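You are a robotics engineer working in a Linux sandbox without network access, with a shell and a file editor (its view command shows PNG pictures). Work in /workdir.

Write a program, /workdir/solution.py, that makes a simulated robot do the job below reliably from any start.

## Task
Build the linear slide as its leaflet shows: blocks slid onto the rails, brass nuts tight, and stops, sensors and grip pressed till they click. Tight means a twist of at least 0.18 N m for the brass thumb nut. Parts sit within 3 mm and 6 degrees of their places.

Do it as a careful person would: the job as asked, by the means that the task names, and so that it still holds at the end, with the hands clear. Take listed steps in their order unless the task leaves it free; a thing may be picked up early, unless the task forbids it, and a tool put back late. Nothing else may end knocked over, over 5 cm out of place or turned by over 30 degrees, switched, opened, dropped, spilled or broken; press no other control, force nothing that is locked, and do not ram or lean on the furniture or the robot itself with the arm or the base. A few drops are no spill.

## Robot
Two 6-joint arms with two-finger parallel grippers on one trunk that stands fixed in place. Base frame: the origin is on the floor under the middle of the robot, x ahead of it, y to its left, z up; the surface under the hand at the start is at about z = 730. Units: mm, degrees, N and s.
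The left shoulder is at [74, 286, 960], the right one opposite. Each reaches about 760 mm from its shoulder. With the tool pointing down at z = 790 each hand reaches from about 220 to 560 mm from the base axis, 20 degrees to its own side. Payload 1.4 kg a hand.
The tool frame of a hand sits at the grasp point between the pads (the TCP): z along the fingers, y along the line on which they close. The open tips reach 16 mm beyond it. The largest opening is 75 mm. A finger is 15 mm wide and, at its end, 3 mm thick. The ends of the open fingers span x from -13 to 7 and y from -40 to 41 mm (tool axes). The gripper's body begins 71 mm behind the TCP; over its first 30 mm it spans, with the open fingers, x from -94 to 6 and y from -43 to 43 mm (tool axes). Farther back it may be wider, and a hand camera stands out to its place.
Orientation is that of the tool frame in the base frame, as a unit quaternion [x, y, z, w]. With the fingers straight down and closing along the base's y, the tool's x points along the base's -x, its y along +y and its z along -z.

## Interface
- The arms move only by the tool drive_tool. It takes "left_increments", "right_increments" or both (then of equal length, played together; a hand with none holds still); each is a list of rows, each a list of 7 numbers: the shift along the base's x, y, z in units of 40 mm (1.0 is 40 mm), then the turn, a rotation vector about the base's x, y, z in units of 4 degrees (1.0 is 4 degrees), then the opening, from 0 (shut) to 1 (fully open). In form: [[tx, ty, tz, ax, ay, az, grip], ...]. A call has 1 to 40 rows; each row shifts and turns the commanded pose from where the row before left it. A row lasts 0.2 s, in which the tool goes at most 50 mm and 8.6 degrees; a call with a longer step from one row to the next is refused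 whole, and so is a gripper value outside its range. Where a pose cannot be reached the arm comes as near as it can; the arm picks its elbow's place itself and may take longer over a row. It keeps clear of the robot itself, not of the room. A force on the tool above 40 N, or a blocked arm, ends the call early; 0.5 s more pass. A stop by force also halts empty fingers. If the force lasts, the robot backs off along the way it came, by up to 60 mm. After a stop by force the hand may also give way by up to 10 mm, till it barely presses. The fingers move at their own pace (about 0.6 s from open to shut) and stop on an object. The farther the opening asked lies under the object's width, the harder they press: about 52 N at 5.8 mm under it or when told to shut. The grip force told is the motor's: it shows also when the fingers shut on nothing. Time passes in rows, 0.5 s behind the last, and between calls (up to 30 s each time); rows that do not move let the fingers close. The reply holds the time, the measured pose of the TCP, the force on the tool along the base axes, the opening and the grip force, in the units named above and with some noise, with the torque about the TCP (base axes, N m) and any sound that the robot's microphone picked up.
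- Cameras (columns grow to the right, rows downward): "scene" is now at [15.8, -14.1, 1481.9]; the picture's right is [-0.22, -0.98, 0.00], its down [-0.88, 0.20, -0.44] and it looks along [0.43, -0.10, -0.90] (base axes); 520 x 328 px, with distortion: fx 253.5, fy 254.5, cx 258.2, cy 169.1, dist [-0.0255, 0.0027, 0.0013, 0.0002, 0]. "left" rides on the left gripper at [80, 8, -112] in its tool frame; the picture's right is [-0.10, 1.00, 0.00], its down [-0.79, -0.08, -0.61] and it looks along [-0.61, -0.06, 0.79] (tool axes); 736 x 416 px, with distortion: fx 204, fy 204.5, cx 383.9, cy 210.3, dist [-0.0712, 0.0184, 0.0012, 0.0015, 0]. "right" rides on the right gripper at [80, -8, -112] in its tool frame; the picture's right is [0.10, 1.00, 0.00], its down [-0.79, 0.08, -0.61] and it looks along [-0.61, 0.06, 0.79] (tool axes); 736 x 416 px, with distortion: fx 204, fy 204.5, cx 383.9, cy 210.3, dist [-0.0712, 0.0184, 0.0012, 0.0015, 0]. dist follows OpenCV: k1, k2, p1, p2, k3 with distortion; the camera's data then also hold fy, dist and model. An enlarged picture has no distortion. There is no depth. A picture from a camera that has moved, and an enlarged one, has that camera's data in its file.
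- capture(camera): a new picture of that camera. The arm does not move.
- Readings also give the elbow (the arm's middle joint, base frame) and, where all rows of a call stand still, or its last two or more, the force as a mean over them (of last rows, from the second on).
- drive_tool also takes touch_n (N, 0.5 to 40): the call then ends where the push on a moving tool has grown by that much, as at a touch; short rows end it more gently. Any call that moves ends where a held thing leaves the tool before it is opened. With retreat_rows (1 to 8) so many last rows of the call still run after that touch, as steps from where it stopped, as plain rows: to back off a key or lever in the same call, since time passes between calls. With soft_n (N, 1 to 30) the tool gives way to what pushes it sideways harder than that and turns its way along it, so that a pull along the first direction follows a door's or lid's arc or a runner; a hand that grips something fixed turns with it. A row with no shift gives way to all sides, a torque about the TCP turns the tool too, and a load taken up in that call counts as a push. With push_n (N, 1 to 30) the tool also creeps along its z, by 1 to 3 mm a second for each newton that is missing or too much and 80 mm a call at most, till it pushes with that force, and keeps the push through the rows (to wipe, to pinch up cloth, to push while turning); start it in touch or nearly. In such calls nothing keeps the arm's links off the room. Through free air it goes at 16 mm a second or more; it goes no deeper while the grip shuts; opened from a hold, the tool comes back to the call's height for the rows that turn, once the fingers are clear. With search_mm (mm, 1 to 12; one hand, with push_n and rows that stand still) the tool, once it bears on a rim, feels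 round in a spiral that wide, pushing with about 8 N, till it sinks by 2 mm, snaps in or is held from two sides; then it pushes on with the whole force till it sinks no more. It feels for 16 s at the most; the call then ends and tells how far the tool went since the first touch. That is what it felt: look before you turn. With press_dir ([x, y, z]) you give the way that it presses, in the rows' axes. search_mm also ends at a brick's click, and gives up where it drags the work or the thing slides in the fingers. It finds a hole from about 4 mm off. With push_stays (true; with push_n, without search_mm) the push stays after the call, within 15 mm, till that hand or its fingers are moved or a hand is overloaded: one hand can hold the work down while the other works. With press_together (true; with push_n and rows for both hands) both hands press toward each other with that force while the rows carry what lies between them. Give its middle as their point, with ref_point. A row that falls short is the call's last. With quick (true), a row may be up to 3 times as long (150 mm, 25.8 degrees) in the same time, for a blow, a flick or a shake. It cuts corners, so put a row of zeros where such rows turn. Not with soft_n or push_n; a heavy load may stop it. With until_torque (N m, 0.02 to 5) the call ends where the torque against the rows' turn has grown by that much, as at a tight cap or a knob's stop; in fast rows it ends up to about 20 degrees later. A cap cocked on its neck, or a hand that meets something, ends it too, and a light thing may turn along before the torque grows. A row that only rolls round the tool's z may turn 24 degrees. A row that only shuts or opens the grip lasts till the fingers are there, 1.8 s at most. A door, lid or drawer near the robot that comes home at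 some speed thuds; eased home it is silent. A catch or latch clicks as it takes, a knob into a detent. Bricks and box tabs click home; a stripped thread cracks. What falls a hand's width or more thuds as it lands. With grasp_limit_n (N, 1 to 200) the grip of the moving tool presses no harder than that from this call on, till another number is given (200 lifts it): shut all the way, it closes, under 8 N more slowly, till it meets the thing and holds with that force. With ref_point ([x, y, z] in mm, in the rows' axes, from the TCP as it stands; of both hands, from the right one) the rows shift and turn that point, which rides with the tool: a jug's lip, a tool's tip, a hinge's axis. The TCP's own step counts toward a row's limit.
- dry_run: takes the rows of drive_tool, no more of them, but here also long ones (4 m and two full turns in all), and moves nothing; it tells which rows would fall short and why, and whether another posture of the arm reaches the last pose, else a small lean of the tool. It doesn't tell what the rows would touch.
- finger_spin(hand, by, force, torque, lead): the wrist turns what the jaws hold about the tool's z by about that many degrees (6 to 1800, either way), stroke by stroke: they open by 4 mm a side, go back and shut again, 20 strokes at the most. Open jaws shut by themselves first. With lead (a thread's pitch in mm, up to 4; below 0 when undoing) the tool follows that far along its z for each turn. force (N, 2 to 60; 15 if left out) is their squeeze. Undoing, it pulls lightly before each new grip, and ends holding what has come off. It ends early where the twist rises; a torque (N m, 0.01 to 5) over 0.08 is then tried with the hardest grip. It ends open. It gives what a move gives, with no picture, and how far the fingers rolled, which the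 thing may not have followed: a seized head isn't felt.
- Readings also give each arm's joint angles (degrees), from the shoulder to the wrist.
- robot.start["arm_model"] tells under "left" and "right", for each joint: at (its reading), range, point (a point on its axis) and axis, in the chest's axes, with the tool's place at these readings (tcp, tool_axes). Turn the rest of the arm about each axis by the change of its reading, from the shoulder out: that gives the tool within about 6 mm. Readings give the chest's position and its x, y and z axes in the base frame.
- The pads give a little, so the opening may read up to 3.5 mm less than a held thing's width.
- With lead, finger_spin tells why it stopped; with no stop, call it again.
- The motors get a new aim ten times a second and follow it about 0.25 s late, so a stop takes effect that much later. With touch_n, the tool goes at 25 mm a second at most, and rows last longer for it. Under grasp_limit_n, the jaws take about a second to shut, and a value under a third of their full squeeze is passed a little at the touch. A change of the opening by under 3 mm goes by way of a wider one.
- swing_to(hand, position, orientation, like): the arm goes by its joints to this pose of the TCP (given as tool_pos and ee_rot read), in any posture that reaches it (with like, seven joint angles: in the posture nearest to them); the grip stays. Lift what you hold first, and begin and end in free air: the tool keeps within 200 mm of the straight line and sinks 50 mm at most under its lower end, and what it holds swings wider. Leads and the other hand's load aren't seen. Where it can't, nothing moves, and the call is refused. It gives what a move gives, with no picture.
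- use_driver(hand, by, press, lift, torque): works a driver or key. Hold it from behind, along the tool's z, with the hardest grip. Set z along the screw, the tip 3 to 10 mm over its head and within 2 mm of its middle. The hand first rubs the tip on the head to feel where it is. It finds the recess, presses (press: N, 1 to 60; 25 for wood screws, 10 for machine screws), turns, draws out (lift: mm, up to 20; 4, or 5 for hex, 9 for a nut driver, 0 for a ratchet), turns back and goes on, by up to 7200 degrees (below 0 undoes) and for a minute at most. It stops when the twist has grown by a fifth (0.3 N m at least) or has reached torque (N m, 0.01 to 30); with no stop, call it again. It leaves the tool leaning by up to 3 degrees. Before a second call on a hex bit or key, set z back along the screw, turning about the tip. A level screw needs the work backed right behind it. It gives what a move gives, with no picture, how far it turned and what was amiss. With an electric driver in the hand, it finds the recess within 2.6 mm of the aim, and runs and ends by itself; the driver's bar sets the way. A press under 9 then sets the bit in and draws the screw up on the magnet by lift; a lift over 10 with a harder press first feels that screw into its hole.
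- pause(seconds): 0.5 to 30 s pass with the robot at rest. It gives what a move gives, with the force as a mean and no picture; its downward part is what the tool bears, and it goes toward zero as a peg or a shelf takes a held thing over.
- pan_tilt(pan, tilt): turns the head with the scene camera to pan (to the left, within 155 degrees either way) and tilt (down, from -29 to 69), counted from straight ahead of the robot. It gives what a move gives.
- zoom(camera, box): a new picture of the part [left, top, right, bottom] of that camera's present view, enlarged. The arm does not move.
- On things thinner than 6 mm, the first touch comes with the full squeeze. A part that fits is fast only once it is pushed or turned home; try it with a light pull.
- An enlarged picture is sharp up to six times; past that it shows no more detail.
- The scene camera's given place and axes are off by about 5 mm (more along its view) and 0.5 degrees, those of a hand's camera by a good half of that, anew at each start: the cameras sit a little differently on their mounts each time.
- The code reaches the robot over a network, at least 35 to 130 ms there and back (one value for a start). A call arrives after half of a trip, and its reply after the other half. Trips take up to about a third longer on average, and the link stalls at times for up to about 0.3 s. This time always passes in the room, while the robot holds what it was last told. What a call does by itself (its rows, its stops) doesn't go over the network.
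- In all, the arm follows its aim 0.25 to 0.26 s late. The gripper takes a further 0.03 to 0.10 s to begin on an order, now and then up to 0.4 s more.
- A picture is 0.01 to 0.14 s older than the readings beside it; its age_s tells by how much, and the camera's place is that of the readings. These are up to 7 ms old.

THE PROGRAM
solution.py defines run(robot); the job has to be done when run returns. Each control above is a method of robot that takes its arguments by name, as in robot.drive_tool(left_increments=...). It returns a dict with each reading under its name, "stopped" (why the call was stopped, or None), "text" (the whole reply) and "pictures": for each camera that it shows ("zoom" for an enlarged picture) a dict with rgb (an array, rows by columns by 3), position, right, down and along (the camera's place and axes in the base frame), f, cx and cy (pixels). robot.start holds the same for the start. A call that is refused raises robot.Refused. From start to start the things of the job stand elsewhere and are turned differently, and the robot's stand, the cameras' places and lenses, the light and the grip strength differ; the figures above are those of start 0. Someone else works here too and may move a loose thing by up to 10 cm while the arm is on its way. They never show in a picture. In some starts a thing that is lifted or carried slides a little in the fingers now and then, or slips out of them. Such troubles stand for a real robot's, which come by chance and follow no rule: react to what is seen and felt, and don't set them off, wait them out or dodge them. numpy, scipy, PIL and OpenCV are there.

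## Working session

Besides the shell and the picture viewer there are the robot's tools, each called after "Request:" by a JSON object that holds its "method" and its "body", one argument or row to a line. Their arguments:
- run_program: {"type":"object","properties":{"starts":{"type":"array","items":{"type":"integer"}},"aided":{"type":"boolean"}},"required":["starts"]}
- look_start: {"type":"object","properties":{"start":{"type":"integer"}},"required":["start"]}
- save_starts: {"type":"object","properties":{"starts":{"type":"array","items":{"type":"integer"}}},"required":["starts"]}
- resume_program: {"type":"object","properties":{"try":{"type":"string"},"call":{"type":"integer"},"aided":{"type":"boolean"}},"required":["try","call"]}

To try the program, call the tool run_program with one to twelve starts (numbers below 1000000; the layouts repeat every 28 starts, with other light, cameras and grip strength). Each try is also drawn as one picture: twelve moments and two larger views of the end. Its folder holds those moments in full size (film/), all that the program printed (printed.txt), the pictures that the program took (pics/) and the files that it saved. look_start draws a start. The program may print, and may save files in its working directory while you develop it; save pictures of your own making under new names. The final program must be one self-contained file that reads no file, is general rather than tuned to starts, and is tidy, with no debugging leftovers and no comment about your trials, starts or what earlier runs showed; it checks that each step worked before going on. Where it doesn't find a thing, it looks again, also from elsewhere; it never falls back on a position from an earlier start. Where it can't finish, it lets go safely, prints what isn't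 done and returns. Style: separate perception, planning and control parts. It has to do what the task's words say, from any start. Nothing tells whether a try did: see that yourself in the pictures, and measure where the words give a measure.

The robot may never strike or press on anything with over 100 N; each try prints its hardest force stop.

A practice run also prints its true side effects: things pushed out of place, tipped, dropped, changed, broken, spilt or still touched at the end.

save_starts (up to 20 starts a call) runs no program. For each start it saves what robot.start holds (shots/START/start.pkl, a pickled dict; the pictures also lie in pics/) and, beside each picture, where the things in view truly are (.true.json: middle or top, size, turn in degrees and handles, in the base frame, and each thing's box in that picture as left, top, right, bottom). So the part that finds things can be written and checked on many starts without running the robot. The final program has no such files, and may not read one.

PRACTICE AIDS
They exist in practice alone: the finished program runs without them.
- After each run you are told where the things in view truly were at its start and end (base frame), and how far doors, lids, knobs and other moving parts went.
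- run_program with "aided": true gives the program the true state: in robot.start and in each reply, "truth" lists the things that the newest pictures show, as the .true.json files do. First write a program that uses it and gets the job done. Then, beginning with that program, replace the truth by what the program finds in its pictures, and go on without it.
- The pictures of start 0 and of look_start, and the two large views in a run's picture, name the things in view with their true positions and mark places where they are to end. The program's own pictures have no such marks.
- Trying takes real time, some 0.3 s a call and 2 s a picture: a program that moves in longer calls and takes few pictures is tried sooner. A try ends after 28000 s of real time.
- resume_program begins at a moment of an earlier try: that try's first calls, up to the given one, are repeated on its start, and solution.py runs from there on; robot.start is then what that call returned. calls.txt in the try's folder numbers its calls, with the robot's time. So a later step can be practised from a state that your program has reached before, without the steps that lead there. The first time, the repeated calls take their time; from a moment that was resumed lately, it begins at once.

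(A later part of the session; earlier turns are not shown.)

```bash
cd /workdir && cat src/p9_job.py
```

```text
# ---------------------------------------------------------------------------------------------------
# The job
# ---------------------------------------------------------------------------------------------------

CLICKING = (STOP, GRIP, BLUE, YELLOW)


class Site:
    """The place of a part in the bed's frame, and how far the part is lowered onto what holds it there."""

    def __init__(self, kind, x, y, z, depth):
        self.kind, self.place, self.depth = kind, np.array([x, y, z]), depth
        self.empty()

    def empty(self):
        self.part, self.filled, self.clicked, self.tight = None, False, False, False

    def pose(self, world):
        """The place as it is now: those on the carriage move with what they sit on."""
        at = world.bed.pose @ pose(self.place)
        under = world.fitted({TABLE: BLOCK, NUT: BLOCK, GRIP: TABLE}.get(self.kind, BED))
        if self.kind is NUT:
            under = [min(under, key=lambda block: apart(block.pose, at))]
        if under:
            at[:2, 3] = np.mean([part.middle[:2] for part in under], 0)
        return at

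    def in_line(self, world, block, reach):
        """Whether a block stands, within a reach of the bed's middle, so that it can be pushed to this site."""
        at = inv(world.bed.pose) @ block.pose
        yaw, outward = wrap(yaw_of(at), math.pi), math.copysign(1, self.place[0])
        x, aside = at[0, 3] * outward, abs(at[1, 3] - outward * 28 * yaw - self.place[1])
        return -10 < x < reach and aside < (4.5 if x < NOSE_X else 2.2) and max(abs(yaw), tilt_of(at)) < 6 * DEG


class Step:
    def __init__(self, name, *sites):
        self.name, self.sites, self.kind, self.done = name, sites, sites[0].kind, False

    def give_up(self, part):
        for site in self.sites:
            if site.part is part:
                site.empty()
                self.done = False


def leaflet():
    """The steps of the leaflet in their order."""
    table, stop = BED_TOP + RIDE + BLOCK_HEIGHT, BED_TOP + RAIL_HEIGHT - PIN_LENGTH
    return [Step("rails", *(Site(RAIL, 0, b * RAIL_Y, BED_TOP, 11) for b in SIGNS)),
            Step("blocks", *(Site(BLOCK, a * BLOCK_X, b * RAIL_Y, BED_TOP + RIDE, 0) for a, b in CORNERS)),
            Step("stops", *(Site(STOP, a * STOP_X, b * RAIL_Y, stop, PIN_LENGTH) for a, b in CORNERS)),
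            Step("table", Site(TABLE, 0, 0, table, 20)),
            Step("nuts", *(Site(NUT, a * BLOCK_X, b * RAIL_Y, table + 13.6, 6.4) for a, b in CORNERS)),
            Step("grip", Site(GRIP, 0, 0, table + 23.5, 12.5)),
            Step("sensors", Site(BLUE, -50, 73, BED_TOP, 8), Site(YELLOW, 50, 73, BED_TOP, 8)),
            Step("scale bar", Site(BAR, 0, -73, BED_TOP, 11))]


class Job:
    def __init__(self, robot):
        self.robot, self.world, self.ears = robot, World(), Ears()
        self.eyes = Eyes(robot, self.world, self.ears)
        self.hands = Hands(robot, self.world, self.eyes, self.ears)
        self.steps = leaflet()
        self.sites = [site for step in self.steps for site in step.sites]

    def take_stock(self):
        """Finds the bed and the parts, and lets each hand take its bearings."""
        world, eyes, hands = self.world, self.eyes, self.hands
        for arm in hands.arms:
            hands.park(arm)
        unsure = [arm for arm in hands.arms if not eyes.find_fingers(arm)]
        for pan, tilt in ((0, 58), (0, 48), (20, 58), (-20, 58)):
            if world.bed is None:
                eyes.survey(pan, tilt)
        required(world.bed, "find the bed")
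        for arm in hands.arms:
            for x, y, z, lean in ((280, 230, 900, -15), (330, 150, 920, 0), (380, 200, 880, 15)):
                hands.travel(arm, pose((x, y * arm.side, z), tool_rotation(0, lean * DEG)))
                if arm in unsure and eyes.find_fingers(arm):
                    unsure.remove(arm)
                if eyes.orient(arm):
                    break
            else:
                raise Trouble(f"the {arm.hand} hand's camera does not find the work")
            eyes.search(arm, eyes.look(arm))
        return True

    def look_for(self, kind):
        """Looks for missing parts of a kind from the head, and then from both hands along the mat."""
        world, hands = self.world, self.hands
        for arm in hands.arms:
            hands.park(arm)
        self.eyes.survey()
        for (x, y, lean), arm in itertools.product(((280, 230, -15), (280, 40, -15), (420, 330, 20), (400, 60, 10)),
                                                   hands.arms):
            if world.missing(kind):
                hands.travel(arm, pose((x, y * arm.side, 890), tool_rotation(0, lean * DEG)), FULL_OPENING)
                self.eyes.search(arm, self.eyes.look(arm))

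    def look_again(self, part):
        """Forgets a part that is not where it should be, and looks for it."""
        arm = self.hands.working
        self.world.parts.remove(part)
        self.eyes.search(arm, self.eyes.look(arm, np.r_[part.middle[:2], MAT_Z + 10], 260))
        if self.world.missing(part.kind):
            self.look_for(part.kind)

    def bring(self, site):
        """Carries a part to its site, or on a leg of its way there."""
        world, hands, eyes = self.world, self.hands, self.eyes
        if not world.loose(site.kind):
            self.look_for(site.kind)
        parts = required(world.loose(site.kind), f"find a {site.kind.name}")
        parts = [part for part in parts if world.bed.covers(part.middle)] or parts
        goal = site.pose(world)
        if site.kind is BLOCK:
            site.part = next((part for part in parts if site.in_line(world, part, NOSE_X)), None)
            if site.part is not None:
                return
            goal = world.bed.pose @ pose((math.copysign(ENTRY_X, site.place[0]), site.place[1], BED_TOP))
        leg = hands.planner.next_leg(parts, goal)
        if (leg is None or leg.taking > RAKE_COST) and self.free_up(parts):
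            return
        if leg is None:
            self.look_for(site.kind)
            raise Trouble(f"found no way to bring the {site.kind.name} to its place")
        arm, part, turn = leg.arm, leg.part, inv(goal) @ leg.end
        note("LEG", brief(part), arm.hand, leg.role, "cost %.1f" % leg.cost, "hold", leg.hold.centre, leg.hold.axis, "head %.0f %.0f lean %.0f %.0f" % (*[heading_of(T @ leg.grasp) / DEG for T in (leg.start, leg.end)], *[-math.asin((T @ leg.grasp)[2, 0]) / DEG for T in (leg.start, leg.end)]), leg.end[:3, 3])  # dev
        hands.pick(leg)
        if leg.role == "holder":
            hole = inv(world.holder.pose) @ leg.end
            hands.insert(arm, lambda: world.holder.pose @ hole, PIN_LENGTH, eyes.see_holder)
            hands.let_go(arm)
            part.pose = world.holder.pose @ hole
        elif leg.role == "ground" or site.kind is BLOCK:
            hands.set_down(arm, leg.end, fine=leg.role == "site")
        else:
            bearings = eyes.see_runners if site.kind in (TABLE, NUT) else eyes.see_slide
            hands.insert(arm, lambda: site.pose(world) @ turn, site.depth, bearings)
            if site.kind in CLICKING:
                hands.click(arm)
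            hands.let_go(arm)
            part.pose, site.clicked = site.pose(world), site.kind in CLICKING and self.ears.clicked
        if leg.role == "site":
            site.part = part

    def free_up(self, parts):
        """Rakes one of the parts, all of which are hard to take where they lie; tells whether it could."""
        for part in sorted(parts, key=lambda part: -part.middle[0]):
            shift = self.hands.planner.rake(part)
            note("RAKE", brief(part), shift)  # dev
            if shift is not None:
                before = part.pose
                self.hands.push(part, shift, *RAKE, lambda arm: self.eyes.spot(arm, part))
                return required(apart(part.pose, before) > 6, f"rake the {part.kind.name} free")
        return False

    def slide_on(self, site):
        """Pushes a block along its rail, from the rail's end, to its place."""
        world, eyes, block = self.world, self.eyes, site.part

        def see(arm):
            view = eyes.look(arm, block.middle, 150)
            eyes.see_runners(arm, view)
            ride = np.interp(abs(world.along(block)), (NOSE_X - 35, NOSE_X + 3), (RIDE, 0))
            block.pose = raised(block.pose, MAT_Z + BED_TOP + ride - block.pose[2, 3])
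            seen = eyes.measure(arm, view, block, slack((6, 2, 0.2), (0.5, 1, 4), world.bed.pose))
            block.pose = block.pose if seen is None else seen
            note(" block", (inv(world.bed.pose) @ block.pose)[:3, 3], wrap(yaw_of(inv(world.bed.pose) @ block.pose), math.pi) / DEG)  # dev
            return seen is not None and site.in_line(world, block, ENTRY_X + 15)

        for _ in range(5):
            x = world.along(block)
            entering = abs(x) > ENTRY_X - 28
            goal = math.copysign(ENTRY_X - 44, x) if entering else site.place[0]
            if abs(goal - x) > 0.6:
                depth = 11 if entering else 5.5
                self.hands.push(block, world.bed.pose[:3, 0] * (goal - x), 0, [depth], see, fine=not entering)
            if abs(site.place[0] - world.along(block)) < 15:
                block.pose = world.bed.pose @ pose((world.along(block), *site.place[1:]))
                return
            if abs(world.along(block)) > NOSE_X:
                break
        raise Lost(block, "does not run onto its rail")

    def check_seat(self, site):
        """Looks whether a part is down in its place, and presses it home if it is not or has not clicked."""
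        part = site.part
        for presses_left in (2, 1, 0):
            height = self.eyes.height_of(self.hands.working, part)
            if height is None and site.clicked:
                return
            if height is None:
                raise Lost(part, "is not in its place")
            if height < (2.5 if site.clicked else 1.5 if site.kind not in CLICKING else -9 if presses_left else 0.6):
                return
            if presses_left:
                site.clicked = self.hands.press_home(part, height)
        raise Lost(part, "does not go home")

    def fasten(self, site):
        """Does what a part needs once it has been brought to its site, and checks that it sits there."""
        part = site.part
        if part.kind is BLOCK:
            self.slide_on(site)
        elif part.kind is NUT:
            part.fitted = True
            self.hands.run_down(part)
        else:
            self.check_seat(site)
        site.filled = part.fitted = True

    def fit(self, site):
        if site.part is None:
            dump("state", self)  # dev
            note("SITE", site.kind.name, site.place)  # dev
            self.bring(site)
        if site.part is not None:
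            self.fasten(site)

    def line_up(self):
        """Pushes on those blocks that stand short of their places, or were pushed back by their neighbours."""
        sites = [site for site in self.sites if site.kind is BLOCK]
        self.hands.inspect_blocks()
        for attempt in range(8):
            site = max(sites, key=lambda site: abs(self.world.along(site.part)))
            if abs(self.world.along(site.part)) < BLOCK_X + 0.8 + attempt / 15:
                break
            self.slide_on(site)

    def tighten(self, sites):
        """Tightens the nuts with the carriage square. If it is clamped askew, they are slackened for another go."""
        hands = self.hands
        for goes_left in (2, 1, 0):
            if not any(site.tight for site in sites):
                hands.square_carriage()
            for site in sites:
                if not site.tight:
                    hands.tighten(site.part)
                    site.tight = True
            if not goes_left or abs(skew_of(self.eyes.nuts_off(hands.working))) < 1.8 * DEG:
                break
            for site in sites:
                site.tight = False
                hands.slacken(site.part)
        hands.centre_carriage(1.6)

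    def secure(self):
        """Presses the parts that have clicked home again, if one of them was heard to pop loose."""
        sites = [site for site in self.sites if site.clicked]
        for site in reversed(sites):
            if self.ears.clicks < len(sites):
                self.hands.press_home(site.part, 0)
                if self.eyes.height_of(self.hands.working, site.part) is None:
                    raise Lost(site.part, "has come off")
        self.ears.clicks = len(sites)

    def advance(self, step):
        """Does the next thing that a step of the leaflet needs; tells whether the step is done."""
        sites = sorted(step.sites, key=lambda site: -apply(self.world.bed.pose, site.place) @ (1, 0.01, 0))
        empty = [site for site in sites if not site.filled]
        if empty:
            if step.kind is TABLE and empty[0].part is None:
                self.line_up()
            self.fit(empty[0])
            return False
        dump("state", self)  # dev
        if step.kind is BLOCK:
            self.line_up()
        elif step.kind is NUT:
            self.tighten(sites)
        elif step.kind in (GRIP, BAR):
            self.hands.centre_carriage(2.5)
        self.secure()
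        step.done = True
        return True

    def persist(self, action, patience):
        """Repeats an action until it tells that it is done, and picks up again after so many troubles."""
        lost, troubles, upset = [], 0, False
        self.hands.planner.mishaps.clear()
        for _ in range(4 * patience):
            try:
                if upset:
                    self.hands.stand_clear()
                    upset = False
                while lost:
                    self.look_again(lost.pop())
                if action():
                    return
            except Trouble as trouble:
                note("TROUBLE", trouble)  # dev
                troubles, upset = troubles + 1, True
                if troubles > patience:
                    raise
                if troubles > 1 or not isinstance(trouble, Lost):
                    self.hands.planner.avoid(self.hands.working)
                if isinstance(trouble, Lost) and trouble.part not in lost:
                    lost.append(trouble.part)
                    for step in self.steps:
                        step.give_up(trouble.part)
        raise Trouble("made no headway")

    def build(self):
        if self.world.bed is None:  # dev
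            pass  # dev
        else: self.take_stock = lambda: self.__dict__.pop("take_stock")  # dev
        self.persist(self.take_stock, 3)
        # The second round makes up for parts that have come off again.
        for step in self.steps * 2:
            if not step.done:
                self.persist(functools.partial(self.advance, step), 6 + 2 * len(step.sites))

    def withdraw(self):
        self.hands.stand_clear()
        for arm in self.hands.arms:
            self.hands.park(arm)

    def run(self):
        for action in (self.build, self.withdraw):
            try:
                action()
            except (Trouble, self.robot.Refused) as trouble:
                print("Stopped:", trouble)
        undone = [step.name for step in self.steps if not step.done]
        print("Not done: " + ", ".join(undone) if undone else "The slide is built.")


def run(robot):
    Job(robot).run()
```

```bash
cd /workdir && cat src/p5_arm.py
```

```text
# ---------------------------------------------------------------------------------------------------
# Control: one soft arm
# ---------------------------------------------------------------------------------------------------

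class Trouble(Exception):
    """A step did not go as planned."""


class Stopped(Trouble):
    """The robot has ended a move by itself."""


class Lost(Trouble):
    """A part is not where it should be."""

    def __init__(self, part, how):
        super().__init__(f"the {part.kind.name} {how}")
        self.part = part


def required(result, task):
    if not result:
        raise Trouble(f"could not {task}")
    return result


class Calibration:
    """A Kalman filter that learns from pictures where the tool truly is for given joint readings."""

    OFFSET, BACKLASH, SAG, TOOL, BASE = np.s_[0:6], np.s_[6:12], np.s_[12:15], np.s_[15:21], np.s_[21:27]
    PLAY, DRIFT, PASSING = np.s_[27:33], np.s_[33:36], np.s_[27:36]
    SPREAD = np.r_[np.r_[1.2, 1.6, 2, 3, 2.5, 3, [0.07] * 6, 0.6, 0.6, 0.8] * DEG, [0.8] * 3, [0.4 * DEG] * 3,
                   6, 6, 1.5, np.r_[0.15, 0.15, 0.6, 0.12, 0.05, 0.05, 0.15, 0.15, 0.15] * DEG, [0.6] * 3]

    def __init__(self, kinematics):
        self.kinematics = kinematics
        self.state, self.cov = np.zeros(36), np.diag(self.SPREAD ** 2)
        self.state[self.BACKLASH] = -np.array([0.18, 0.06, 0.02, 0.08, 0.05, 0.06]) * DEG
        self.side = np.zeros(6)

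    def _loads(self, q):
        T, points, axes = self.kinematics.chain(q)
        return np.cross(axes[1:4], apply(T, (-44, 0, -100)) - points[1:4])[:, 2] / (-450, -280, -140)

    def _bent(self, q):
        x = self.state
        bent = q + x[self.OFFSET] + x[self.BACKLASH] * self.side + x[self.PLAY]
        bent[1:4] += x[self.SAG] * self._loads(q)
        return bent

    def pose(self, q):
        x = self.state
        T = self.kinematics.forward(self._bent(q)) @ nudged(np.eye(4), x[self.TOOL])
        return shifted(nudged(np.eye(4), x[self.BASE]) @ T, x[self.DRIFT])

    def jacobian(self, q, at=(0, 0, 0)):
        return self.kinematics.jacobian(self._bent(q), at)

    def unplaced(self, T):
        """Poses as the bare kinematics have them, without the errors at their two ends."""
        x = self.state
        return inv(nudged(np.eye(4), x[self.BASE])) @ shifted(T, -x[self.DRIFT]) @ inv(nudged(np.eye(4), x[self.TOOL]))

    def rough_joints(self, T):
        q = self.kinematics.inverse(self.unplaced(T))[0] - self.state[self.OFFSET]
        q[..., 1:4] -= self.state[self.SAG] * self._loads(q.reshape(-1, 6).mean(0))
        return q

    def joints(self, T):
        """The readings at which the tool truly has a pose."""
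        q = self.rough_joints(T)
        return q + self.kinematics.inverse(self.unplaced(T))[0] - self._bent(q)

    def moved(self, by):
        self.side = np.clip(self.side + by / (0.2 * DEG), -1, 1)
        kept = np.ones(36)
        kept[self.PASSING] = 0.98 * math.exp(-norm(by) / (20 * DEG))
        self.state = self.state * kept
        self.cov = self.cov * np.outer(kept, kept) + np.diag((1 - kept ** 2) * self.SPREAD ** 2)

    def rates(self, q, point):
        """The twist about a point that each state gives to the tool."""
        T = self.pose(q)
        J = self.jacobian(q, apply(inv(T), point))

        def lever(origin):
            return np.block([[np.eye(3), np.cross(np.eye(3), point - origin).T], [np.zeros((3, 3)), np.eye(3)]])

        return np.hstack([J, J * self.side, J[:, 1:4] * self._loads(q), lever(T[:3, 3]) @ np.kron(np.eye(2), T[:3, :3]),
                          lever(np.zeros(3)), J, np.eye(6)[:, :3]])

    def learn(self, rates, expected, twist, left):
        """Takes in a measured twist whose covariance has shrunk from expected to left."""
        gain = self.cov @ rates.T @ np.linalg.inv(expected)
        self.state = self.state + gain @ twist
        self.cov = self.cov - gain @ (expected - left) @ gain.T
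        self.cov = (self.cov + self.cov.T) / 2


class Arm:
    """Moves an arm joint by joint. A joint stays put until its aim leads it by enough to overcome its friction."""

    STIFFNESS = np.array([80, 80, 80, 10, 10, 10]) * 1000.0
    LEAST_STEP = np.array([0.1, 0.12, 0.15, 0.03, 0.04, 0.1]) * DEG
    LEADS = np.array([[-0.45, -1.9, -1.05, -0.95, -0.75, -0.85], [0.45, 1.35, 1.05, 0.95, 0.75, 0.85]]) * DEG

    def __init__(self, robot, hand, ears):
        self.robot, self.hand, self.ears, self.side = robot, hand, ears, 1 if hand == "left" else -1
        self.kinematics = Kinematics(hand)
        self.calibration = Calibration(self.kinematics)
        self.leads = self.LEADS.copy()
        self.opening = self.width = robot.start[hand + "_gripper_width"]
        self.q = self._joints_in(robot.start)
        self.command = self.kinematics.forward(self.q)
        self.lens = View(robot.start["pictures"][hand])
        self.mount = inv(self.command) @ self.lens.told
        self.held = self.in_hand = self.taken_from = None
        self.aim, self.readings = self.q, robot.start[hand + "_joint angles"]
        self.astray = False

    @property
    def pose(self):
        return self.calibration.pose(self.q)

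    def _joints_in(self, reply):
        """The joint readings, made finer by the reading of the tool's pose."""
        q = self.kinematics.from_readings(reply[self.hand + "_joint angles"])
        read = pose(reply[self.hand + "_tool_pos"], quat_matrix(reply[self.hand + "_ee_rot"]))
        weights = 1 / np.r_[[0.1] * 3, [0.05 * DEG] * 3, [0.03 * DEG] * 6]
        rates = np.vstack([self.kinematics.jacobian(q), np.eye(6)]) * weights[:, None]
        misses = np.r_[twist_between(self.kinematics.forward(q), read), np.zeros(6)] * weights
        return q + np.linalg.lstsq(rates, misses, rcond=None)[0]

    def arrive(self, q):
        self.calibration.moved(q - self.q)
        self.q = q
        self.carry_along()

    def carry_along(self):
        if self.held is not None:
            self.held.pose = self.pose @ self.in_hand

    def bracing(self, q, force=(0, 0, 0)):
        """How far the aims must lead for the pinch to give a force and to bear its load."""
        torques = self.kinematics.jacobian(q, PINCH)[:3].T @ force
        if self.held is not None:
            middle = apply(self.in_hand, self.held.kind.middle)
            torques = torques + self.kinematics.jacobian(q, middle)[2] * self.held.kind.weight
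        return torques / self.STIFFNESS

    def lead(self, ways):
        """The lead for joints that go up (1), go down (-1) or rest (0)."""
        return self.leads.mean(0) + np.asarray(ways) * (self.leads[1] - self.leads[0]) / 2

    def resting_aim(self):
        return self.q + self.lead(0) + self.bracing(self.q)

    def _take_in(self, reply):
        self.arrive(self._joints_in(reply))
        self.width, self.readings = reply[self.hand + "_gripper_width"], reply[self.hand + "_joint angles"]
        self.ears.listen(reply)
        self.astray = bool(reply["stopped"]) or any(cue in reply["text"] for cue in ("out of reach", "the measured"))

    def aim_anew(self):
        """Sets the robot's aim afresh to where the arm rests; any stop or shortfall leaves that aim unknown."""
        aim = self.resting_aim()
        command = self.kinematics.forward(aim)
        try:
            self._take_in(self.robot.swing_to(hand=self.hand, position=command[:3, 3].tolist(),
                                              orientation=quaternion(command).tolist(), like=list(self.readings)))
        except self.robot.Refused:
            note("RESYNC refused", self.astray)  # dev
            if not self.astray:
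                return
            aim, command = self.q, self.kinematics.forward(self.q)
        note("RESYNC", not self.astray, (self.resting_aim() - aim) / DEG, level=int(not self.astray and norm(self.resting_aim() - aim) < 0.3 * DEG))  # dev
        self.aim, self.command = aim, command

    def play(self, aims, openings=None, **options):
        """Sends joint aims, one to a row, as rows of tool increments."""
        rows = []
        for aim, self.opening in zip(aims, np.broadcast_to(self.opening if openings is None else openings, len(aims))):
            goal = self.kinematics.forward(aim)
            step = twist_between(self.command, goal)
            count = math.ceil(max(norm(step[:3]) / 49, norm(step[3:]) / (8.5 * DEG), 1))
            row = np.r_[step[:3] / 40 / count, step[3:] / (4 * DEG) / count, min(self.opening / FULL_OPENING, 1)]
            rows += [row.tolist()] * count
            self.aim, self.command = aim, goal
        for first in range(0, len(rows), 40):
            was_astray, lost = self.astray, None
            try:
                reply = self.robot.drive_tool(**{self.hand + "_increments": rows[first:first + 40]}, **options)
            except self.robot.Refused as refusal:
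                self.astray = True
                self.aim_anew()
                raise Stopped(str(refusal)) from refusal
            self._take_in(reply)
            stop = reply["stopped"] or (self.astray and f"the {self.hand} arm fell short")
            if self.held is not None and (self.width < 1.5 or "left the tool" in (stop or "")):
                lost, self.held = self.held, None
            self.astray |= was_astray
            if self.astray:
                self.aim_anew()
            if lost is not None:
                raise Lost(lost, "slipped out of the fingers")
            if stop:
                raise Stopped(stop)

    def timed(self, path, pace):
        """Points of a joint path, at most pace mm apart and closer near its ends."""
        poses = [self.kinematics.forward(q) for q in path]
        steps = np.array([twist_between(a, b) for a, b in zip(poses, poses[1:])])
        lengths = np.maximum(np.linalg.norm(steps[:, :3], axis=1) / pace,
                             np.linalg.norm(steps[:, 3:], axis=1) / (min(pace / 2, 8) * DEG))
        marks = np.r_[0, np.cumsum(lengths + 1e-9)]
        shares = [0.6, 0.2] if marks[-1] < 0.8 else [0.45] + [1.0] * math.ceil(marks[-1] - 1.2) + [0.55, 0.2]
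        at = np.cumsum(shares) / sum(shares) * marks[-1]
        return np.column_stack([np.interp(at, marks, column) for column in np.transpose(path)])

    def follow(self, path, pace=12.0, opening=None, free=True, force=(0, 0, 0), tries=3):
        """Goes along a joint path, and in free air learns from where it ends how much lead each joint needs."""
        start = self.q
        path = np.vstack([start, path])
        idle = np.abs(path - start).max(0) < self.LEAST_STEP
        path[:, idle] = start[idle]
        ways, run, aims, last = np.zeros(6), np.zeros(6), [], start
        for q in self.timed(path, pace):
            step, last = q - last, q
            ways = np.where(np.abs(step) > np.where(ways == 0, 0, 0.03 * DEG), np.sign(step), ways)
            run = np.where(run * ways < 0, 0, run) + step
            aims.append(q + self.lead(ways) + self.bracing(q, force))
        self.arrive(last - run)
        try:
            self.play(aims + aims[-1:], opening)
        except Stopped as stop:
            # At full stretch the lead alone can be taken for a blocked arm.
            note("STOPPED", stop, (last - self.q) / DEG)  # dev
            if "blocked" not in str(stop) or tries == 1:
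                raise
            rest = path[np.linalg.norm(path[:-1] - self.q, axis=1).argmin() + 1:]
            if apart(self.kinematics.forward(last), self.kinematics.forward(self.q)) > 6:
                self.follow(rest, pace, opening, False, force, tries - 1)
            return
        note("follow", self.hand[0], "run", run / DEG, "miss", (last - self.q) / DEG, "lead", self.lead(ways) / DEG, "q", self.q / DEG, pace, free, self.held and self.held.kind.name, level=1)  # dev
        if free:
            miss = np.clip(last - self.q, -0.8 * DEG, 0.8 * DEG)
            for row, way in enumerate(SIGNS):
                self.leads[row] += np.where(ways == way, 0.25, 0.08 * np.abs(ways)) * miss * (1 if pace < 20 else 0.5)
            self.leads = np.clip(self.leads, self.LEADS - 0.6 * DEG, self.LEADS + 0.6 * DEG)

    def trim(self, step, loaded=False):
        """A small step of some joints. One that has stuck gets more lead; if loaded, the others keep up their push."""
        rest = self.aim if loaded else self.resting_aim()
        fresh = self.q + self.lead(np.sign(step)) + self.bracing(self.q)
        kept = np.where(step > 0, np.maximum(fresh, self.aim), np.minimum(fresh, self.aim))
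        aim, goal = np.where(np.abs(step) < self.LEAST_STEP, rest, kept + step), self.q + step
        with contextlib.suppress(Stopped):
            self.play([aim - step / 4, aim, aim])
        note("trim", self.hand[0], step / DEG, (goal - self.q) / DEG, (kept - fresh) / DEG, level=1)  # dev

    def trunk_gaps(self, tools, opening):
        """How far poses are from those that the controller refuses as too near the trunk. It goes by its readings."""
        read = np.array([self.kinematics.forward(q) for q in self.calibration.rough_joints(tools)])
        return TRUNK.gaps(read, guard_balls(round(opening)))

    def skirting(self, T):
        """A pose over the mat, moved ahead as far as it takes to pass the trunk."""
        margin = min(0.6 * (apply(T, TIP)[2] - MAT_Z - 12), 18)
        for _ in range(4 if T[0, 3] < 350 else 0):
            T = shifted(T, (max(margin - self.trunk_gaps(T[None], self.width)[0], 0), 0, 0))
        return T

    def line(self, goal, start=None):
        """The joint path along a straight line."""
        start = self.pose if start is None else start
        count = int(max(apart(start, goal) / 8, norm(twist_between(start, goal)[3:]) / (5 * DEG))) + 1
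        return [self.calibration.joints(self.skirting(between(start, goal, (i + 1) / count))) for i in range(count)]

    def glide(self, goal, **manner):
        self.follow(self.line(goal), **manner)

    def shove(self, start, shift):
        """Goes slowly from a pose by a shift, in stages, and gives up when the hand lags as if against a jam."""
        count = math.ceil(norm(shift) / 30)
        for stage in range(count):
            goal = shifted(start, shift * (stage + 1) / count)
            self.follow(self.line(goal), pace=8.0, free=False)
            note(" shove", twist_between(self.pose @ pose(TIP), goal @ pose(TIP))[:3])  # dev
            if apart(self.pose, goal) > 15:
                self.play([self.resting_aim()] * 2)
                break

    def wrist_step(self, miss, at, along, yaw_matters):
        """The wrist's turn that removes a miss of a tool point, as far as it lies across a direction."""
        across = np.eye(3) - np.outer(along, along)
        weights = np.zeros((6, 6))
        weights[:3, :3] = across / 0.15
        weights[3:, 3:] = np.diag([1 / 1.5, 1 / 1.5, 1 / (0.15 if yaw_matters else 1.0)]) / DEG
        J = self.calibration.jacobian(self.q, at)
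        return np.r_[0, 0, 0, np.linalg.lstsq(weights @ J[:, 3:], weights @ miss, rcond=None)[0]]

    def sinking_way(self, at):
        """The direction in which a tool point sinks when only the shoulder turns."""
        return unit(self.calibration.jacobian(self.q, at)[:3, 1])

    def shoulder_step(self, depth):
        """The turn of the shoulder alone that lowers the pinch by a depth."""
        return np.eye(6)[1] * -depth / self.calibration.jacobian(self.q, PINCH)[2, 1]

    def dip(self, depth):
        """Lowers the tool along the sinking way, on which no other joint can jerk it aside."""
        self.follow([self.q + self.shoulder_step(depth)], pace=4.0, free=False)

    def press(self, force, wiggle=0.0):
        """Builds up a downward force, holds it while the wrist may wiggle, and takes it off again."""
        rest = self.resting_aim()
        full = self.q + self.lead((0, 1, 0, 0, 0, 0)) + self.bracing(self.q, -UP * force)
        ramp = [rest + share * (full - rest) for share in np.linspace(0, 1, int(force / 5) + 3)[1:]]
        angles = np.arange(0, 720 if wiggle else 0, 60) * DEG
        swirl = [full + np.r_[0, 0, 0, math.cos(angle), math.sin(angle), 0] * wiggle for angle in angles]
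        with contextlib.suppress(Stopped):
            self.play(ramp + swirl + [full] * 2)
        note("  force", force, self.robot.last[self.hand + "_contact_force"], (full - self.q) / DEG, apply(self.pose, PINCH))  # dev
        self.play([(full + self.resting_aim()) / 2, self.resting_aim()])

    def rock(self, force, turn):
        """Twists what the fingers hold to and fro about the upright while they give a force, and ends at a turn."""
        rest = self.resting_aim() + self.bracing(self.q, force)
        way = self.kinematics.jacobian(self.q)[5] * self.STIFFNESS[5] / self.STIFFNESS * np.sign(turn)
        with contextlib.suppress(Stopped):
            self.play([rest + way * angle * DEG for angle in (-3, -3, 3, 3, min(abs(turn) / DEG, 2))])

    def twist(self):
        """The clockwise twist in N m that the hand gives about the upright, from the lag of its roll less friction."""
        lag = self.q[5] + self.LEADS[0, 5] - self.aim[5]
        return lag * self.STIFFNESS[5] / 1000 * -self.pose[2, 2]

    def set_fingers(self, opening, **options):
        self.play([self.resting_aim()] * 3, [self.opening, opening, opening], **options)

    def settle(self, goal, across, height, free=True):
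        """Brings the pinch to a goal, first with the whole arm and then with the wrist, which moves more finely."""
        goal = self.skirting(goal)
        for _ in range(5):
            miss = twist_between(self.pose @ pose(PINCH), goal @ pose(PINCH))
            if abs(miss[2]) > height or norm(miss[:2]) > 6 or norm(miss[3:]) > 4 * DEG:
                self.glide(goal, free=free)
            elif norm(miss[:2]) > across or abs(miss[5]) > 1.5 * DEG:
                self.trim(self.wrist_step(miss, PINCH, UP, True), loaded=not free)
            else:
                break
        note(" settle", twist_between(self.pose @ pose(PINCH), goal @ pose(PINCH))[:3], _)  # dev
        required(apart(self.pose, goal) < 9, f"bring the {self.hand} hand to its place")
```

```bash
cd /workdir && cat src/p3_view.py; cat c4.py; cat devrun.py; cat sol_dev.py; cat L
```

```text
# ---------------------------------------------------------------------------------------------------
# Perception: laying models on pictures
# ---------------------------------------------------------------------------------------------------

class View:
    """A picture with its lens. Camera axes: x to the right, y down, z along the view."""

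    def __init__(self, picture):
        self.rgb = np.ascontiguousarray(picture["rgb"], np.uint8)
        self.height, self.width = self.rgb.shape[:2]
        self.focal = np.array([picture["f"], picture.get("fy", picture["f"])], float)
        self.centre = np.array([picture["cx"], picture["cy"]], float)
        dist = picture.get("dist")
        self.dist = np.zeros(5) if dist is None else np.asarray(dist, float)
        u, _, vt = np.linalg.svd(np.column_stack([picture["right"], picture["down"], picture["along"]]))
        self.told = pose(picture["position"], u @ vt)
        self.pose = self.told.copy()
        self._slopes = {}

    def pixels(self, points):
        """Pixels of points given in the camera's frame."""
        xy = points[..., :2] / np.maximum(points[..., 2:], 1.0)
        if self.dist.any():
            k1, k2, p1, p2, k3 = self.dist
            x, y = xy[..., 0], xy[..., 1]
            r2 = np.minimum(x * x + y * y, 9.0)
            gain = 1 + r2 * (k1 + r2 * (k2 + r2 * k3))
            xy = np.stack([x * gain + 2 * p1 * x * y + p2 * (r2 + 2 * x * x),
                           y * gain + p1 * (r2 + 2 * y * y) + 2 * p2 * x * y], -1)
        return xy * self.focal + self.centre

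    def project(self, points):
        return self.pixels(apply(inv(self.pose), points))

    def rays(self, pixels):
        K = np.array([[self.focal[0], 0, self.centre[0]], [0, self.focal[1], self.centre[1]], [0, 0, 1]])
        stop = (cv2.TERM_CRITERIA_COUNT, 30, 0)
        xy = cv2.undistortPointsIter(np.asarray(pixels, float).reshape(-1, 1, 2), K, self.dist, None, None, stop)
        return np.c_[xy.reshape(-1, 2), np.ones(len(xy))] @ self.pose[:3, :3].T

    def on_level(self, pixels, z):
        rays, eye = self.rays(pixels), self.pose[:3, 3]
        return eye + rays * ((z - eye[2]) / rays[:, 2:])

    def scale_at(self, point):
        """Pixels per mm at a point."""
        return self.focal[0] / max((point - self.pose[:3, 3]) @ self.pose[:3, 2], 20.0)

    def inside(self, pixels, border=2):
        return ((pixels[..., 0] >= border) & (pixels[..., 0] <= self.width - 1 - border)
                & (pixels[..., 1] >= border) & (pixels[..., 1] <= self.height - 1 - border))

    def slopes(self, blur):
        """Gradients of the picture's three channels, scaled so that dark edges count too."""
        if blur not in self._slopes:
            image = cv2.GaussianBlur(self.rgb.astype(np.float32), (0, 0), blur)
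            level = cv2.blur(image.mean(2), (9, 9))[..., None]
            image = cv2.transform(image, np.array([[0.33, 0.34, 0.33], [1, -1, 0], [0.4, 0.4, -0.8]], np.float32))
            gain = (blur + 0.5) / 8 / np.sqrt((level + 25) / 125)
            self._slopes[blur] = (cv2.Sobel(image, -1, 1, 0) * gain, cv2.Sobel(image, -1, 0, 1) * gain)
        return self._slopes[blur]

    def contrast(self, pixels, normals, blur):
        """Strength of edges that run across the normals, at an array of pixels for each normal."""
        grid = pixels.astype(np.float32)
        gx, gy = (cv2.remap(g, grid, None, cv2.INTER_LINEAR) for g in self.slopes(blur))
        nx, ny = (normals[:, i, None, None].astype(np.float32) for i in (0, 1))
        across = np.sqrt(np.sum((gx * nx + gy * ny) ** 2, -1))
        lengthwise = np.sqrt(np.sum((gy * nx - gx * ny) ** 2, -1))
        return np.maximum(across - 0.7 * lengthwise, 0)


class Body:
    """A shape at a pose; its blur is how far its outline may be off when it hides other things."""

    def __init__(self, shape, at, blur=0.7):
        self.shape, self.pose, self.blur = shape, at, blur

    def moved(self, motion):
        return Body(self.shape, motion @ self.pose, self.blur)

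    def in_view(self, view):
        local = apply(inv(view.pose) @ self.pose, self.shape.corners)
        pixels = view.pixels(local)
        return local[:, 2].max() > 0 and np.all(pixels.max(0) > 0) and np.all(pixels.min(0) < (view.width, view.height))


def edge_samples(view, bodies, others=(), spacing=3.0):
    """Points, tangents and weights of the bodies' edges that the view should show."""
    rows, owners, eye = [np.zeros((0, 7))], [], view.pose[:3, 3]
    bodies = [body for body in bodies if body.in_view(view)]
    for body in bodies:
        e = body.shape.seen_edges(apply(inv(body.pose), eye))
        points, tangents = apply(body.pose, e[:, :3]), e[:, 3:6] @ body.pose[:3, :3].T
        pixels = view.project(points)
        span = np.linalg.norm(view.project(points + tangents * e[:, 6:7]) - pixels, axis=1)
        span = np.minimum(span, spacing) * (view.inside(pixels, 3) & (unit(points - eye) @ view.pose[:3, 2] > 0.35))
        keep = np.diff(np.floor(np.r_[0, np.cumsum(span)] / spacing + 1e-6)) > 0
        rows.append(np.column_stack([points, tangents, e[:, 7]])[keep])
        owners += [id(body)] * int(keep.sum())
    rows, owners = np.vstack(rows), np.array(owners)
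    for body in [other for other in others if other.in_view(view)] + bodies:
        back = inv(body.pose)
        local, local_eye, own = apply(back, rows[:, :3]), apply(back, eye), owners == id(body)
        hidden = np.zeros(len(rows), bool)
        for chosen, grow in ((own, -0.2), (~own, body.blur)):
            if chosen.any():
                hidden[chosen] = body.shape.hides(local_eye, local[chosen], grow)
        rows, owners = rows[~hidden], owners[~hidden]
    return rows[:, :3], rows[:, 3:6], rows[:, 6]


def image_edges(view, points, tangents):
    pixels = view.project(points)
    along = unit(view.project(points + 0.2 * tangents) - pixels)
    return pixels, np.column_stack([-along[:, 1], along[:, 0]])


def match_edges(view, pixels, normals, reach):
    """For each sample the offsets and the quality of up to three picture edges across it."""
    blur = 0.7 if reach < 9 else 1.3
    step = 0.5 if reach < 5 else 1.0
    steps = np.arange(-reach - step, reach + 1.01 * step, step)
    value = view.contrast(pixels[:, None] + normals[:, None] * steps[:, None], normals, blur)
    before, mid, after = value[:, :-2], value[:, 1:-1], value[:, 2:]
    peaks = np.where((mid > before) & (mid >= after), mid, 0)
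    best = np.argsort(-peaks, 1)[:, :3]
    before, mid, after, peaks = (np.take_along_axis(a, best, 1) for a in (before, mid, after, peaks))
    offsets = steps[1:-1][best] + step * np.clip((after - before) / (2 * (2 * mid - before - after) + 1e-6), -1, 1)
    quality = np.clip((peaks - 1.2) / 4.0, 0, 1) * np.sqrt(peaks / (peaks[:, :1] + 1e-6))
    return offsets, quality


def slack(shift, turn, axes=np.eye(4)):
    """The covariance of a twist, from its spreads in mm and degrees along the axes of a pose."""
    spread = np.r_[np.broadcast_to(shift, 3), np.broadcast_to(turn, 3) * DEG]
    root = np.kron(np.eye(2), axes[:3, :3]) * np.maximum(spread, [1e-3] * 3 + [1e-5] * 3)
    return root @ root.T


FIXED = slack(0.03, 0.01)


def motion_about(point, twist):
    return nudged(pose(point), twist) @ pose(-point)


def pixel_rates(view, points, about):
    """How the points' pixels move with a twist about a point."""
    pixels = view.project(points)
    rate = np.stack([(view.project(points + 0.1 * axis) - pixels) / 0.1 for axis in np.eye(3)], -1)
    return np.concatenate([rate, np.cross((points - about)[:, None], rate)], -1)


class Fit:
    """A twist about a point that lays edges on a picture, with the share of them that it shows and their number."""

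    def __init__(self, about, twist, cov, weights=np.zeros(0), found=np.zeros(0)):
        self.twist, self.cov, self.motion, self.found = twist, cov, motion_about(about, twist), found
        self.count = float(weights.sum())
        self.support = float(weights @ found) / max(self.count, 1)

    def good(self, support=0.6, count=25):
        return self.support >= support and self.count >= count


def align(view, samples, about, cov, twist, reaches):
    """Refines a twist, searching so many pixels to each side of the edges in each round."""
    home, home_tangents, weights = samples
    prior, first = np.linalg.inv(cov), twist
    for reach in reaches:
        pull = prior @ (twist - first * (reach > 2))
        motion = motion_about(about, twist)
        points = apply(motion, home)
        pixels, normals = image_edges(view, points, home_tangents @ motion[:3, :3].T)
        J = np.einsum("ni,nij->nj", normals, pixel_rates(view, points, about + twist[:3]))
        offsets, quality = match_edges(view, pixels, normals, reach)
        step = np.zeros(6)
        for scale in np.geomspace(reach * 0.8, max(reach * 0.25, 0.7), 5):
            belief = quality / (1 + ((offsets - (J @ step)[:, None]) / scale) ** 2) ** 2
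            pick = (np.arange(len(J)), belief.argmax(1))
            w = weights * belief[pick] * 0.25 / scale ** 2
            info = (J.T * w) @ J + prior
            step = np.linalg.solve(info, (J.T * w) @ offsets[pick] - pull)
        twist = twist + step
    close = quality * (np.abs(offsets - (J @ step)[:, None]) < 1.0 + 0.2 * view.scale_at(points.mean(0)))
    return Fit(about, twist, np.linalg.inv(info), weights, np.minimum(2 * close.max(1), 1))


def rival_twists(view, samples, about, cov, fit):
    """Twists that may do better than a fit: they leave the edges that it has found in place, and move the others."""
    points, weights, root = apply(fit.motion, samples[0]), samples[2], np.linalg.cholesky(cov)
    pixels, normals = image_edges(view, points, samples[1] @ fit.motion[:3, :3].T)
    rates = pixel_rates(view, points, about + fit.twist[:3]) @ root
    J = np.einsum("ni,nij->nj", normals, rates)
    kept, missed = weights * fit.found, weights * (1.001 - fit.found)
    for _ in range(3):
        ways = eigh((J.T * missed) @ J, (J.T * kept) @ J + 3 * np.eye(6))[1]
        kept = weights * fit.found / (1 + (J @ unit(ways[:, -1]) / 0.5) ** 2)
    for way in unit(ways.T[:-3:-1]):
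        speed = math.sqrt(missed @ (J @ way) ** 2 / missed.sum())
        amounts = np.linspace(-5.5, 5.5, 2 * int(min(4 * speed, 40)) + 3)
        moved = pixels[:, None] + (rates @ way)[:, None] * amounts[:, None]
        score = (missed + 0.3 * kept) @ np.minimum(view.contrast(moved, normals, 1.3), 8)
        best = amounts[np.argmax(score * (np.abs(amounts) * speed > 2))]
        if abs(best) * speed > 2:
            yield fit.twist + root @ way * best


def improved(view, samples, about, cov, fit):
    """Frees a fit that has stuck with only some of its edges in place."""
    for _ in range(3):
        twists = rival_twists(view, samples, about, cov, fit) if 0.3 < fit.support < 0.94 else ()
        best = max((align(view, samples, about, cov, twist, [4, 2.5, 2]) for twist in twists),
                   key=lambda rival: rival.support, default=fit)
        if best.support < fit.support + 0.025:
            break
        fit = best
    return fit


def likely_shifts(view, samples, spread):
    """The shifts in pixels, within a covariance, that bring most edges onto edges of the picture."""
    points, tangents, weights = (column[::len(column) // 200 + 1] for column in samples)
    pixels, normals = image_edges(view, points, tangents)
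    reach = np.clip(3.2 * np.sqrt(np.diag(spread)), 2, 70)
    step = max(1.5, reach.max() / 16)
    shifts = np.stack(np.meshgrid(*(np.arange(-int(r / step), int(r / step) + 1) * step for r in reach)), -1)
    flat = shifts.reshape(-1, 2)
    score = weights @ np.minimum(view.contrast(pixels[:, None] + flat, normals, 1.3 if step < 2.5 else 2.2), 8)
    score = score * (1 - 0.015 * np.sum(flat @ np.linalg.inv(spread) * flat, 1))
    score = score.reshape(shifts.shape[:2]).astype(np.float32)
    peaks = (score >= cv2.dilate(score, np.ones((3, 3)))) & (score >= min(0.75 * score.max(), score.max()))
    return shifts[peaks][np.argsort(-score[peaks])[:3]]


def locate(view, bodies, others, about, cov):
    """Fits bodies, which move as one by a twist of the given covariance, to a view."""
    samples = edge_samples(view, bodies, others)
    if len(samples[0]) < 8:
        return Fit(about, np.zeros(6), cov)
    rates = pixel_rates(view, samples[0], about)
    mean = rates.mean(0)
    spread = mean @ cov @ mean.T + 0.3 * np.eye(2)
    gain = cov @ mean.T @ np.linalg.inv(spread)
    rest = math.sqrt(max(np.einsum("nij,jk,nik->", rates, cov - gain @ mean @ cov, rates) / len(rates), 0))
    reaches = [reach for reach in (16, 10, 6) if reach < 3 * rest] + [4, 2.5]
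    best = None
    for shift in likely_shifts(view, samples, spread):
        fit = align(view, samples, about, cov, gain @ shift, reaches)
        if best is None or fit.support > best.support + 0.01:
            best = fit
        if best.support > 0.88:
            break
    if norm(mean @ best.twist) > 4:
        points, tangents, weights = edge_samples(view, [body.moved(best.motion) for body in bodies], others)
        if len(points) < 8:
            return Fit(about, np.zeros(6), cov)
        samples = (apply(inv(best.motion), points), tangents @ best.motion[:3, :3], weights)
    return improved(view, samples, about, cov, align(view, samples, about, cov, best.twist, [2.5, 2]))
from dev import *
import dev
dev.note=lambda *a,level=0:None
W=pickle.load(open('tmp/worlds.pkl','rb'));KN={k.name:k for k in(BED,HOLDER,*PART_KINDS)}
class F: start=pickle.load(open('runs/011_start0/log.pkl','rb'))[0]
def mk(i):
    j=Job(F());w=j.world;w.outline=W[i][0]
    for n,T,l in W[i][1]:
        if n=='leaflet': w.leaflet=Thing(Kind("leaflet",1,"",1,Shape().bulk(rectangle(l,10,0,y=2),rectangle(l,10,290,y=95)),[box(l,200,0,90,y=100),box(l,180,90,290,y=110)]),T)
        elif n=='bed': w.bed=Thing(BED,T)
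        elif n=='holder': w.holder=Thing(HOLDER,T)
        else: w.parts.append(Thing(KN[n],T))
    return j
def sim(j):
    w=j.world;P=j.hands.planner;out=[];tm=0
    for st in j.steps:
        for s in sorted(st.sites,key=lambda s:-apply(w.bed.pose,s.place)@(1,.01,0)):
            txt=s.kind.name[:3]+':'
            for k in range(5):
                goal=s.pose(w)
                if s.kind is BLOCK: goal=w.bed.pose@pose((math.copysign(ENTRY_X,s.place[0]),s.place[1],BED_TOP))
                t=time.time();leg=P.next_leg(w.loose(s.kind),goal);tm=max(tm,time.time()-t)
                if leg is None or leg.taking>RAKE_COST:
                    for p in sorted(w.loose(s.kind),key=lambda p:-p.middle[0]):
                        t=time.time();r=P.rake(p);tm=max(tm,time.time()-t)
                        if r is not None: break
                    txt+='RAKE'+brief(p)+str(r)
                    if r is not None:
                        a,T=P.pusher(p,r,*RAKE);txt+='<%s z%s y%s g%.0f>'%(a.hand[0],T[:3,2],T[:3,1],a.trunk_gaps(T[None],9)[0]);p.pose=shifted(p.pose,r); continue
                    if leg is None: txt+='FAIL';break
                p=leg.part;p.pose=leg.end if leg.role!='ground' else settled(Thing(p.kind,leg.end),w)
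                txt+='%s%s%.0f/%.0f'%(leg.arm.hand[0],'' if leg.role=='site' else leg.role[0].upper(),leg.cost,-math.asin((leg.end@leg.grasp)[2,0])/DEG)
                if leg.role=='site': break
            if s.kind is BLOCK:
                p.pose=goal;t=time.time();r=P.pusher(p,s.pose(w)[:3,3]*(1,1,0)-goal[:3,3]*(1,1,0),0,(5.5,));tm=max(tm,time.time()-t);txt+='[%s]'%(r and '%s%.0f/%.0f'%(r[0].hand[0],heading_of(r[1])/DEG,-math.asin(r[1][2,0])/DEG))
            p.pose=s.pose(w);p.fitted=True
            if s.kind is NUT: p.pose=raised(p.pose,-5.6);r=P.stroke(p);txt+='[%s]'%(r and '%s%.0f/%.0f'%(r[0].hand[0],r[2]/DEG,-math.asin(r[1][2,0])/DEG))
            if s.kind is STOP and len(w.fitted(STOP))==4: txt+=str([(lambda r:r and '%s%.0f/%.0f'%(r[0].hand[0],heading_of(r[1])/DEG,-math.asin(r[1][2,0])/DEG))(P.pusher(n,w.bed.pose[:3,0]*-np.sign(w.along(n))*2,0,(5.5,))) for n in w.fitted(BLOCK)])
            if s.kind is GRIP: txt+=str((lambda r:r and "[%s%.0f]"%(r[0].hand[0],-math.asin(r[1][2,0])/DEG))(P.toucher(p.middle,p,34)))
            out.append(txt)
    return ' '.join(out),round(tm,1)
if __name__=='__main__':
    for i in map(int,sys.argv[1:]): print(i,*sim(mk(i)))
"""dev wrapper: logs to a file, numbers the calls, saves states and views"""
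import dev,pickle,time,traceback,os,io
import numpy as np
from PIL import Image
class Tap:
    def __init__(s,robot,n0=0): s._r=robot; s.start=robot.start; s.Refused=robot.Refused; s.n=n0; s.t=0; s.last=None
    def __getattr__(s,name):
        f=getattr(s._r,name)
        def g(**k):
            if s.n>2900: raise RuntimeError('too many calls')
            s.n+=1; r=f(**k); s.t=r.get('time',s.t); s.last=r
            if 'truth' in r and r['truth']: s.truth=r['truth']
            if name not in('zoom','capture','dry_run'):
                extra=[l for l in r['text'].split('\n') if l and not l.startswith(('left_','right_','time','chest','head','truth'))]
                if extra: dev.note('   >',' / '.join(extra)[:300],level=2)
            return r
        return g
def fmt(a): return ' '.join('%.2f'%x if isinstance(x,float) else str(x) for x in a)
def statics():
    d={}
    for k in (dev.ROBOT,dev.BED,dev.HOLDER,*dev.PART_KINDS):
        d['k'+k.name]=k; d['s'+k.name]=k.shape
        for i,h in enumerate(k.holds): d['h%s%d'%(k.name,i)]=h
    return d
def put(obj,path):
    ids={id(v):k for k,v in statics().items()}
    class P(pickle.Pickler):
        def persistent_id(s,o): return 'robot' if isinstance(o,Tap) else ids.get(id(o))
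    with open(path,'wb') as f: P(f).dump(obj)
def get(path,robot=None):
    d=statics(); d['robot']=robot
    class U(pickle.Unpickler):
        def persistent_load(s,k): return d[k]
    return U(open(path,'rb')).load()
def go(robot,main,n0=0):
    tap=Tap(robot,n0); log=open('log.txt','w'); t0=time.time(); os.makedirs('v',exist_ok=True)
    def note(*a,level=0): log.write('%d|%d %.0f %s\n'%(level,tap.n,tap.t,fmt(a))); log.flush()
    def dump(tag,*a):
        if tag=='state': put(a[0],'v/state%04d.pkl'%tap.n); return
        view=a[0]; keep=view._slopes,view.rgb; view._slopes={}
        if tag=='survey': Image.fromarray(view.rgb).save('v/survey%04d.png'%tap.n)
        view.rgb=None
        put(a,'v/%04d_%s.pkl'%(tap.n,tag)); view._slopes,view.rgb=keep
    dev.note,dev.dump=note,dump
    try: main(tap)
    except Exception: s=traceback.format_exc(); note(s); print(s[-700:])
    print('calls',tap.n,'sim %.0f real %.0f'%(tap.t,time.time()-t0))
import sys; sys.path.insert(0,'/workdir')
import dev,devrun,os
def again(p,r):
    job=devrun.get(p,r)
    for a,b in zip(job.steps,dev.leaflet()):
        for s,t in zip(a.sites,b.sites): s.place,s.depth=t.place,t.depth
    if os.path.exists('/workdir/tmp/hook.py'):
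        g={}; exec(open('/workdir/tmp/hook.py').read(),g); return g['hook'](job)
    job.run()
def run(robot):
    f='/workdir/tmp/resume.txt'
    if os.path.exists('/workdir/tmp/fast'):
        dev.Hands.run_down=dev.Hands.tighten=lambda s,nut:None
    if robot.start['time']>0 and os.path.exists(f):
        p=open(f).read().strip(); devrun.go(robot,lambda r:again(p,r),int(p[-8:-4]))
    else: devrun.go(robot,dev.run)
#!/bin/bash
# L run from to [pattern]
f=$(ls -d runs/$1)/log.txt
grep '^0|' $f | awk -F'[| ]' -v a=$2 -v b=$3 '$2>=a && $2<=b' | cut -c3- | grep -E "${4:-.}" | sed -E 's/ +/ /g; s/\[ /[/g; s/ \]/]/g; s/([0-9]\.[0-9])[0-9]([] ])/\1\2/3g'
```

```bash
cd /workdir && export OMP_NUM_THREADS=1 && cp -r src old/src_037 && ./L 037_start27 0 400 'SITE|LEG|TROUBLE|RAKE|search' | cut -c1-220 | head -20; ls runs/037_start27/v | grep state | head; cat dev.py
```

```text
16 28 search left ['nut(189,-154,737|0,0|0.94)']
22 37 search right []
22 37 SITE rail [0. 36. 14.]
22 37 LEG rail(266,134,737|90,0|0.98) left site cost 1.2 hold [0. 0. 11.] y head -90 -90 lean 10 10 [442.55 131.7 744.]
53 76 SITE rail [0. -36. 14.]
53 76 RAKE rail(201,105,737|84,0|0.91) [34.82 -3.58 0.]
57 92 TROUBLE the rail is not where it was seen
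59 94 search left ['rail(177,151,736|86,0|0.98)']
59 94 SITE rail [0. -36. 14.]
59 94 RAKE rail(177,151,736|86,0|0.98) None
68 102 TROUBLE found no way to bring the rail to its place
68 102 SITE rail [0. -36. 14.]
68 102 RAKE rail(177,151,736|86,0|0.98) None
76 119 TROUBLE found no way to bring the rail to its place
76 119 SITE rail [0. -36. 14.]
76 119 RAKE rail(177,151,736|86,0|0.98) None
84 135 TROUBLE found no way to bring the rail to its place
84 135 SITE rail [0. -36. 14.]
84 135 RAKE rail(177,151,736|86,0|0.98) None
92 155 TROUBLE found no way to bring the rail to its place
state0022.pkl
state0053.pkl
state0059.pkl
state0068.pkl
state0076.pkl
state0084.pkl
state0092.pkl
state0100.pkl
state0108.pkl
state0116.pkl
import json,pickle,sys,glob,os,time
from PIL import Image
for f in sorted(glob.glob('/workdir/src/p*.py')): exec(compile(open(f).read(),f,'exec'))
np.set_printoptions(precision=2,suppress=True,linewidth=170)
def load_pic(png):
    d=json.load(open(png[:-4]+'.json')); d['rgb']=np.array(Image.open(png).convert('RGB')); return d
def save(im,name='m'): Image.fromarray(im).save(f'/workdir/tmp/{name}.png')
def overlay(v,bodies,others=(),k=1,im=None,col=(255,0,255),sp=4):
    if im is None: im=cv2.resize(v.rgb,None,fx=k,fy=k,interpolation=cv2.INTER_CUBIC)
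    p,t,w=edge_samples(v,bodies,others,sp)
    for x,y in (v.project(p)+.5)*k-.5: cv2.circle(im,(int(round(x)),int(round(y))),0 if k==1 else 1,col,-1)
    return im
def brief(t): return '%s(%d,%d,%d|%d,%d|%.2f)'%(t.kind.name[:6],*t.middle,round(yaw_of(t.pose)/DEG),round(tilt_of(t.pose)/DEG),t.score)
def note(*a,level=0): print(*a)
def dump(*a): pass
```

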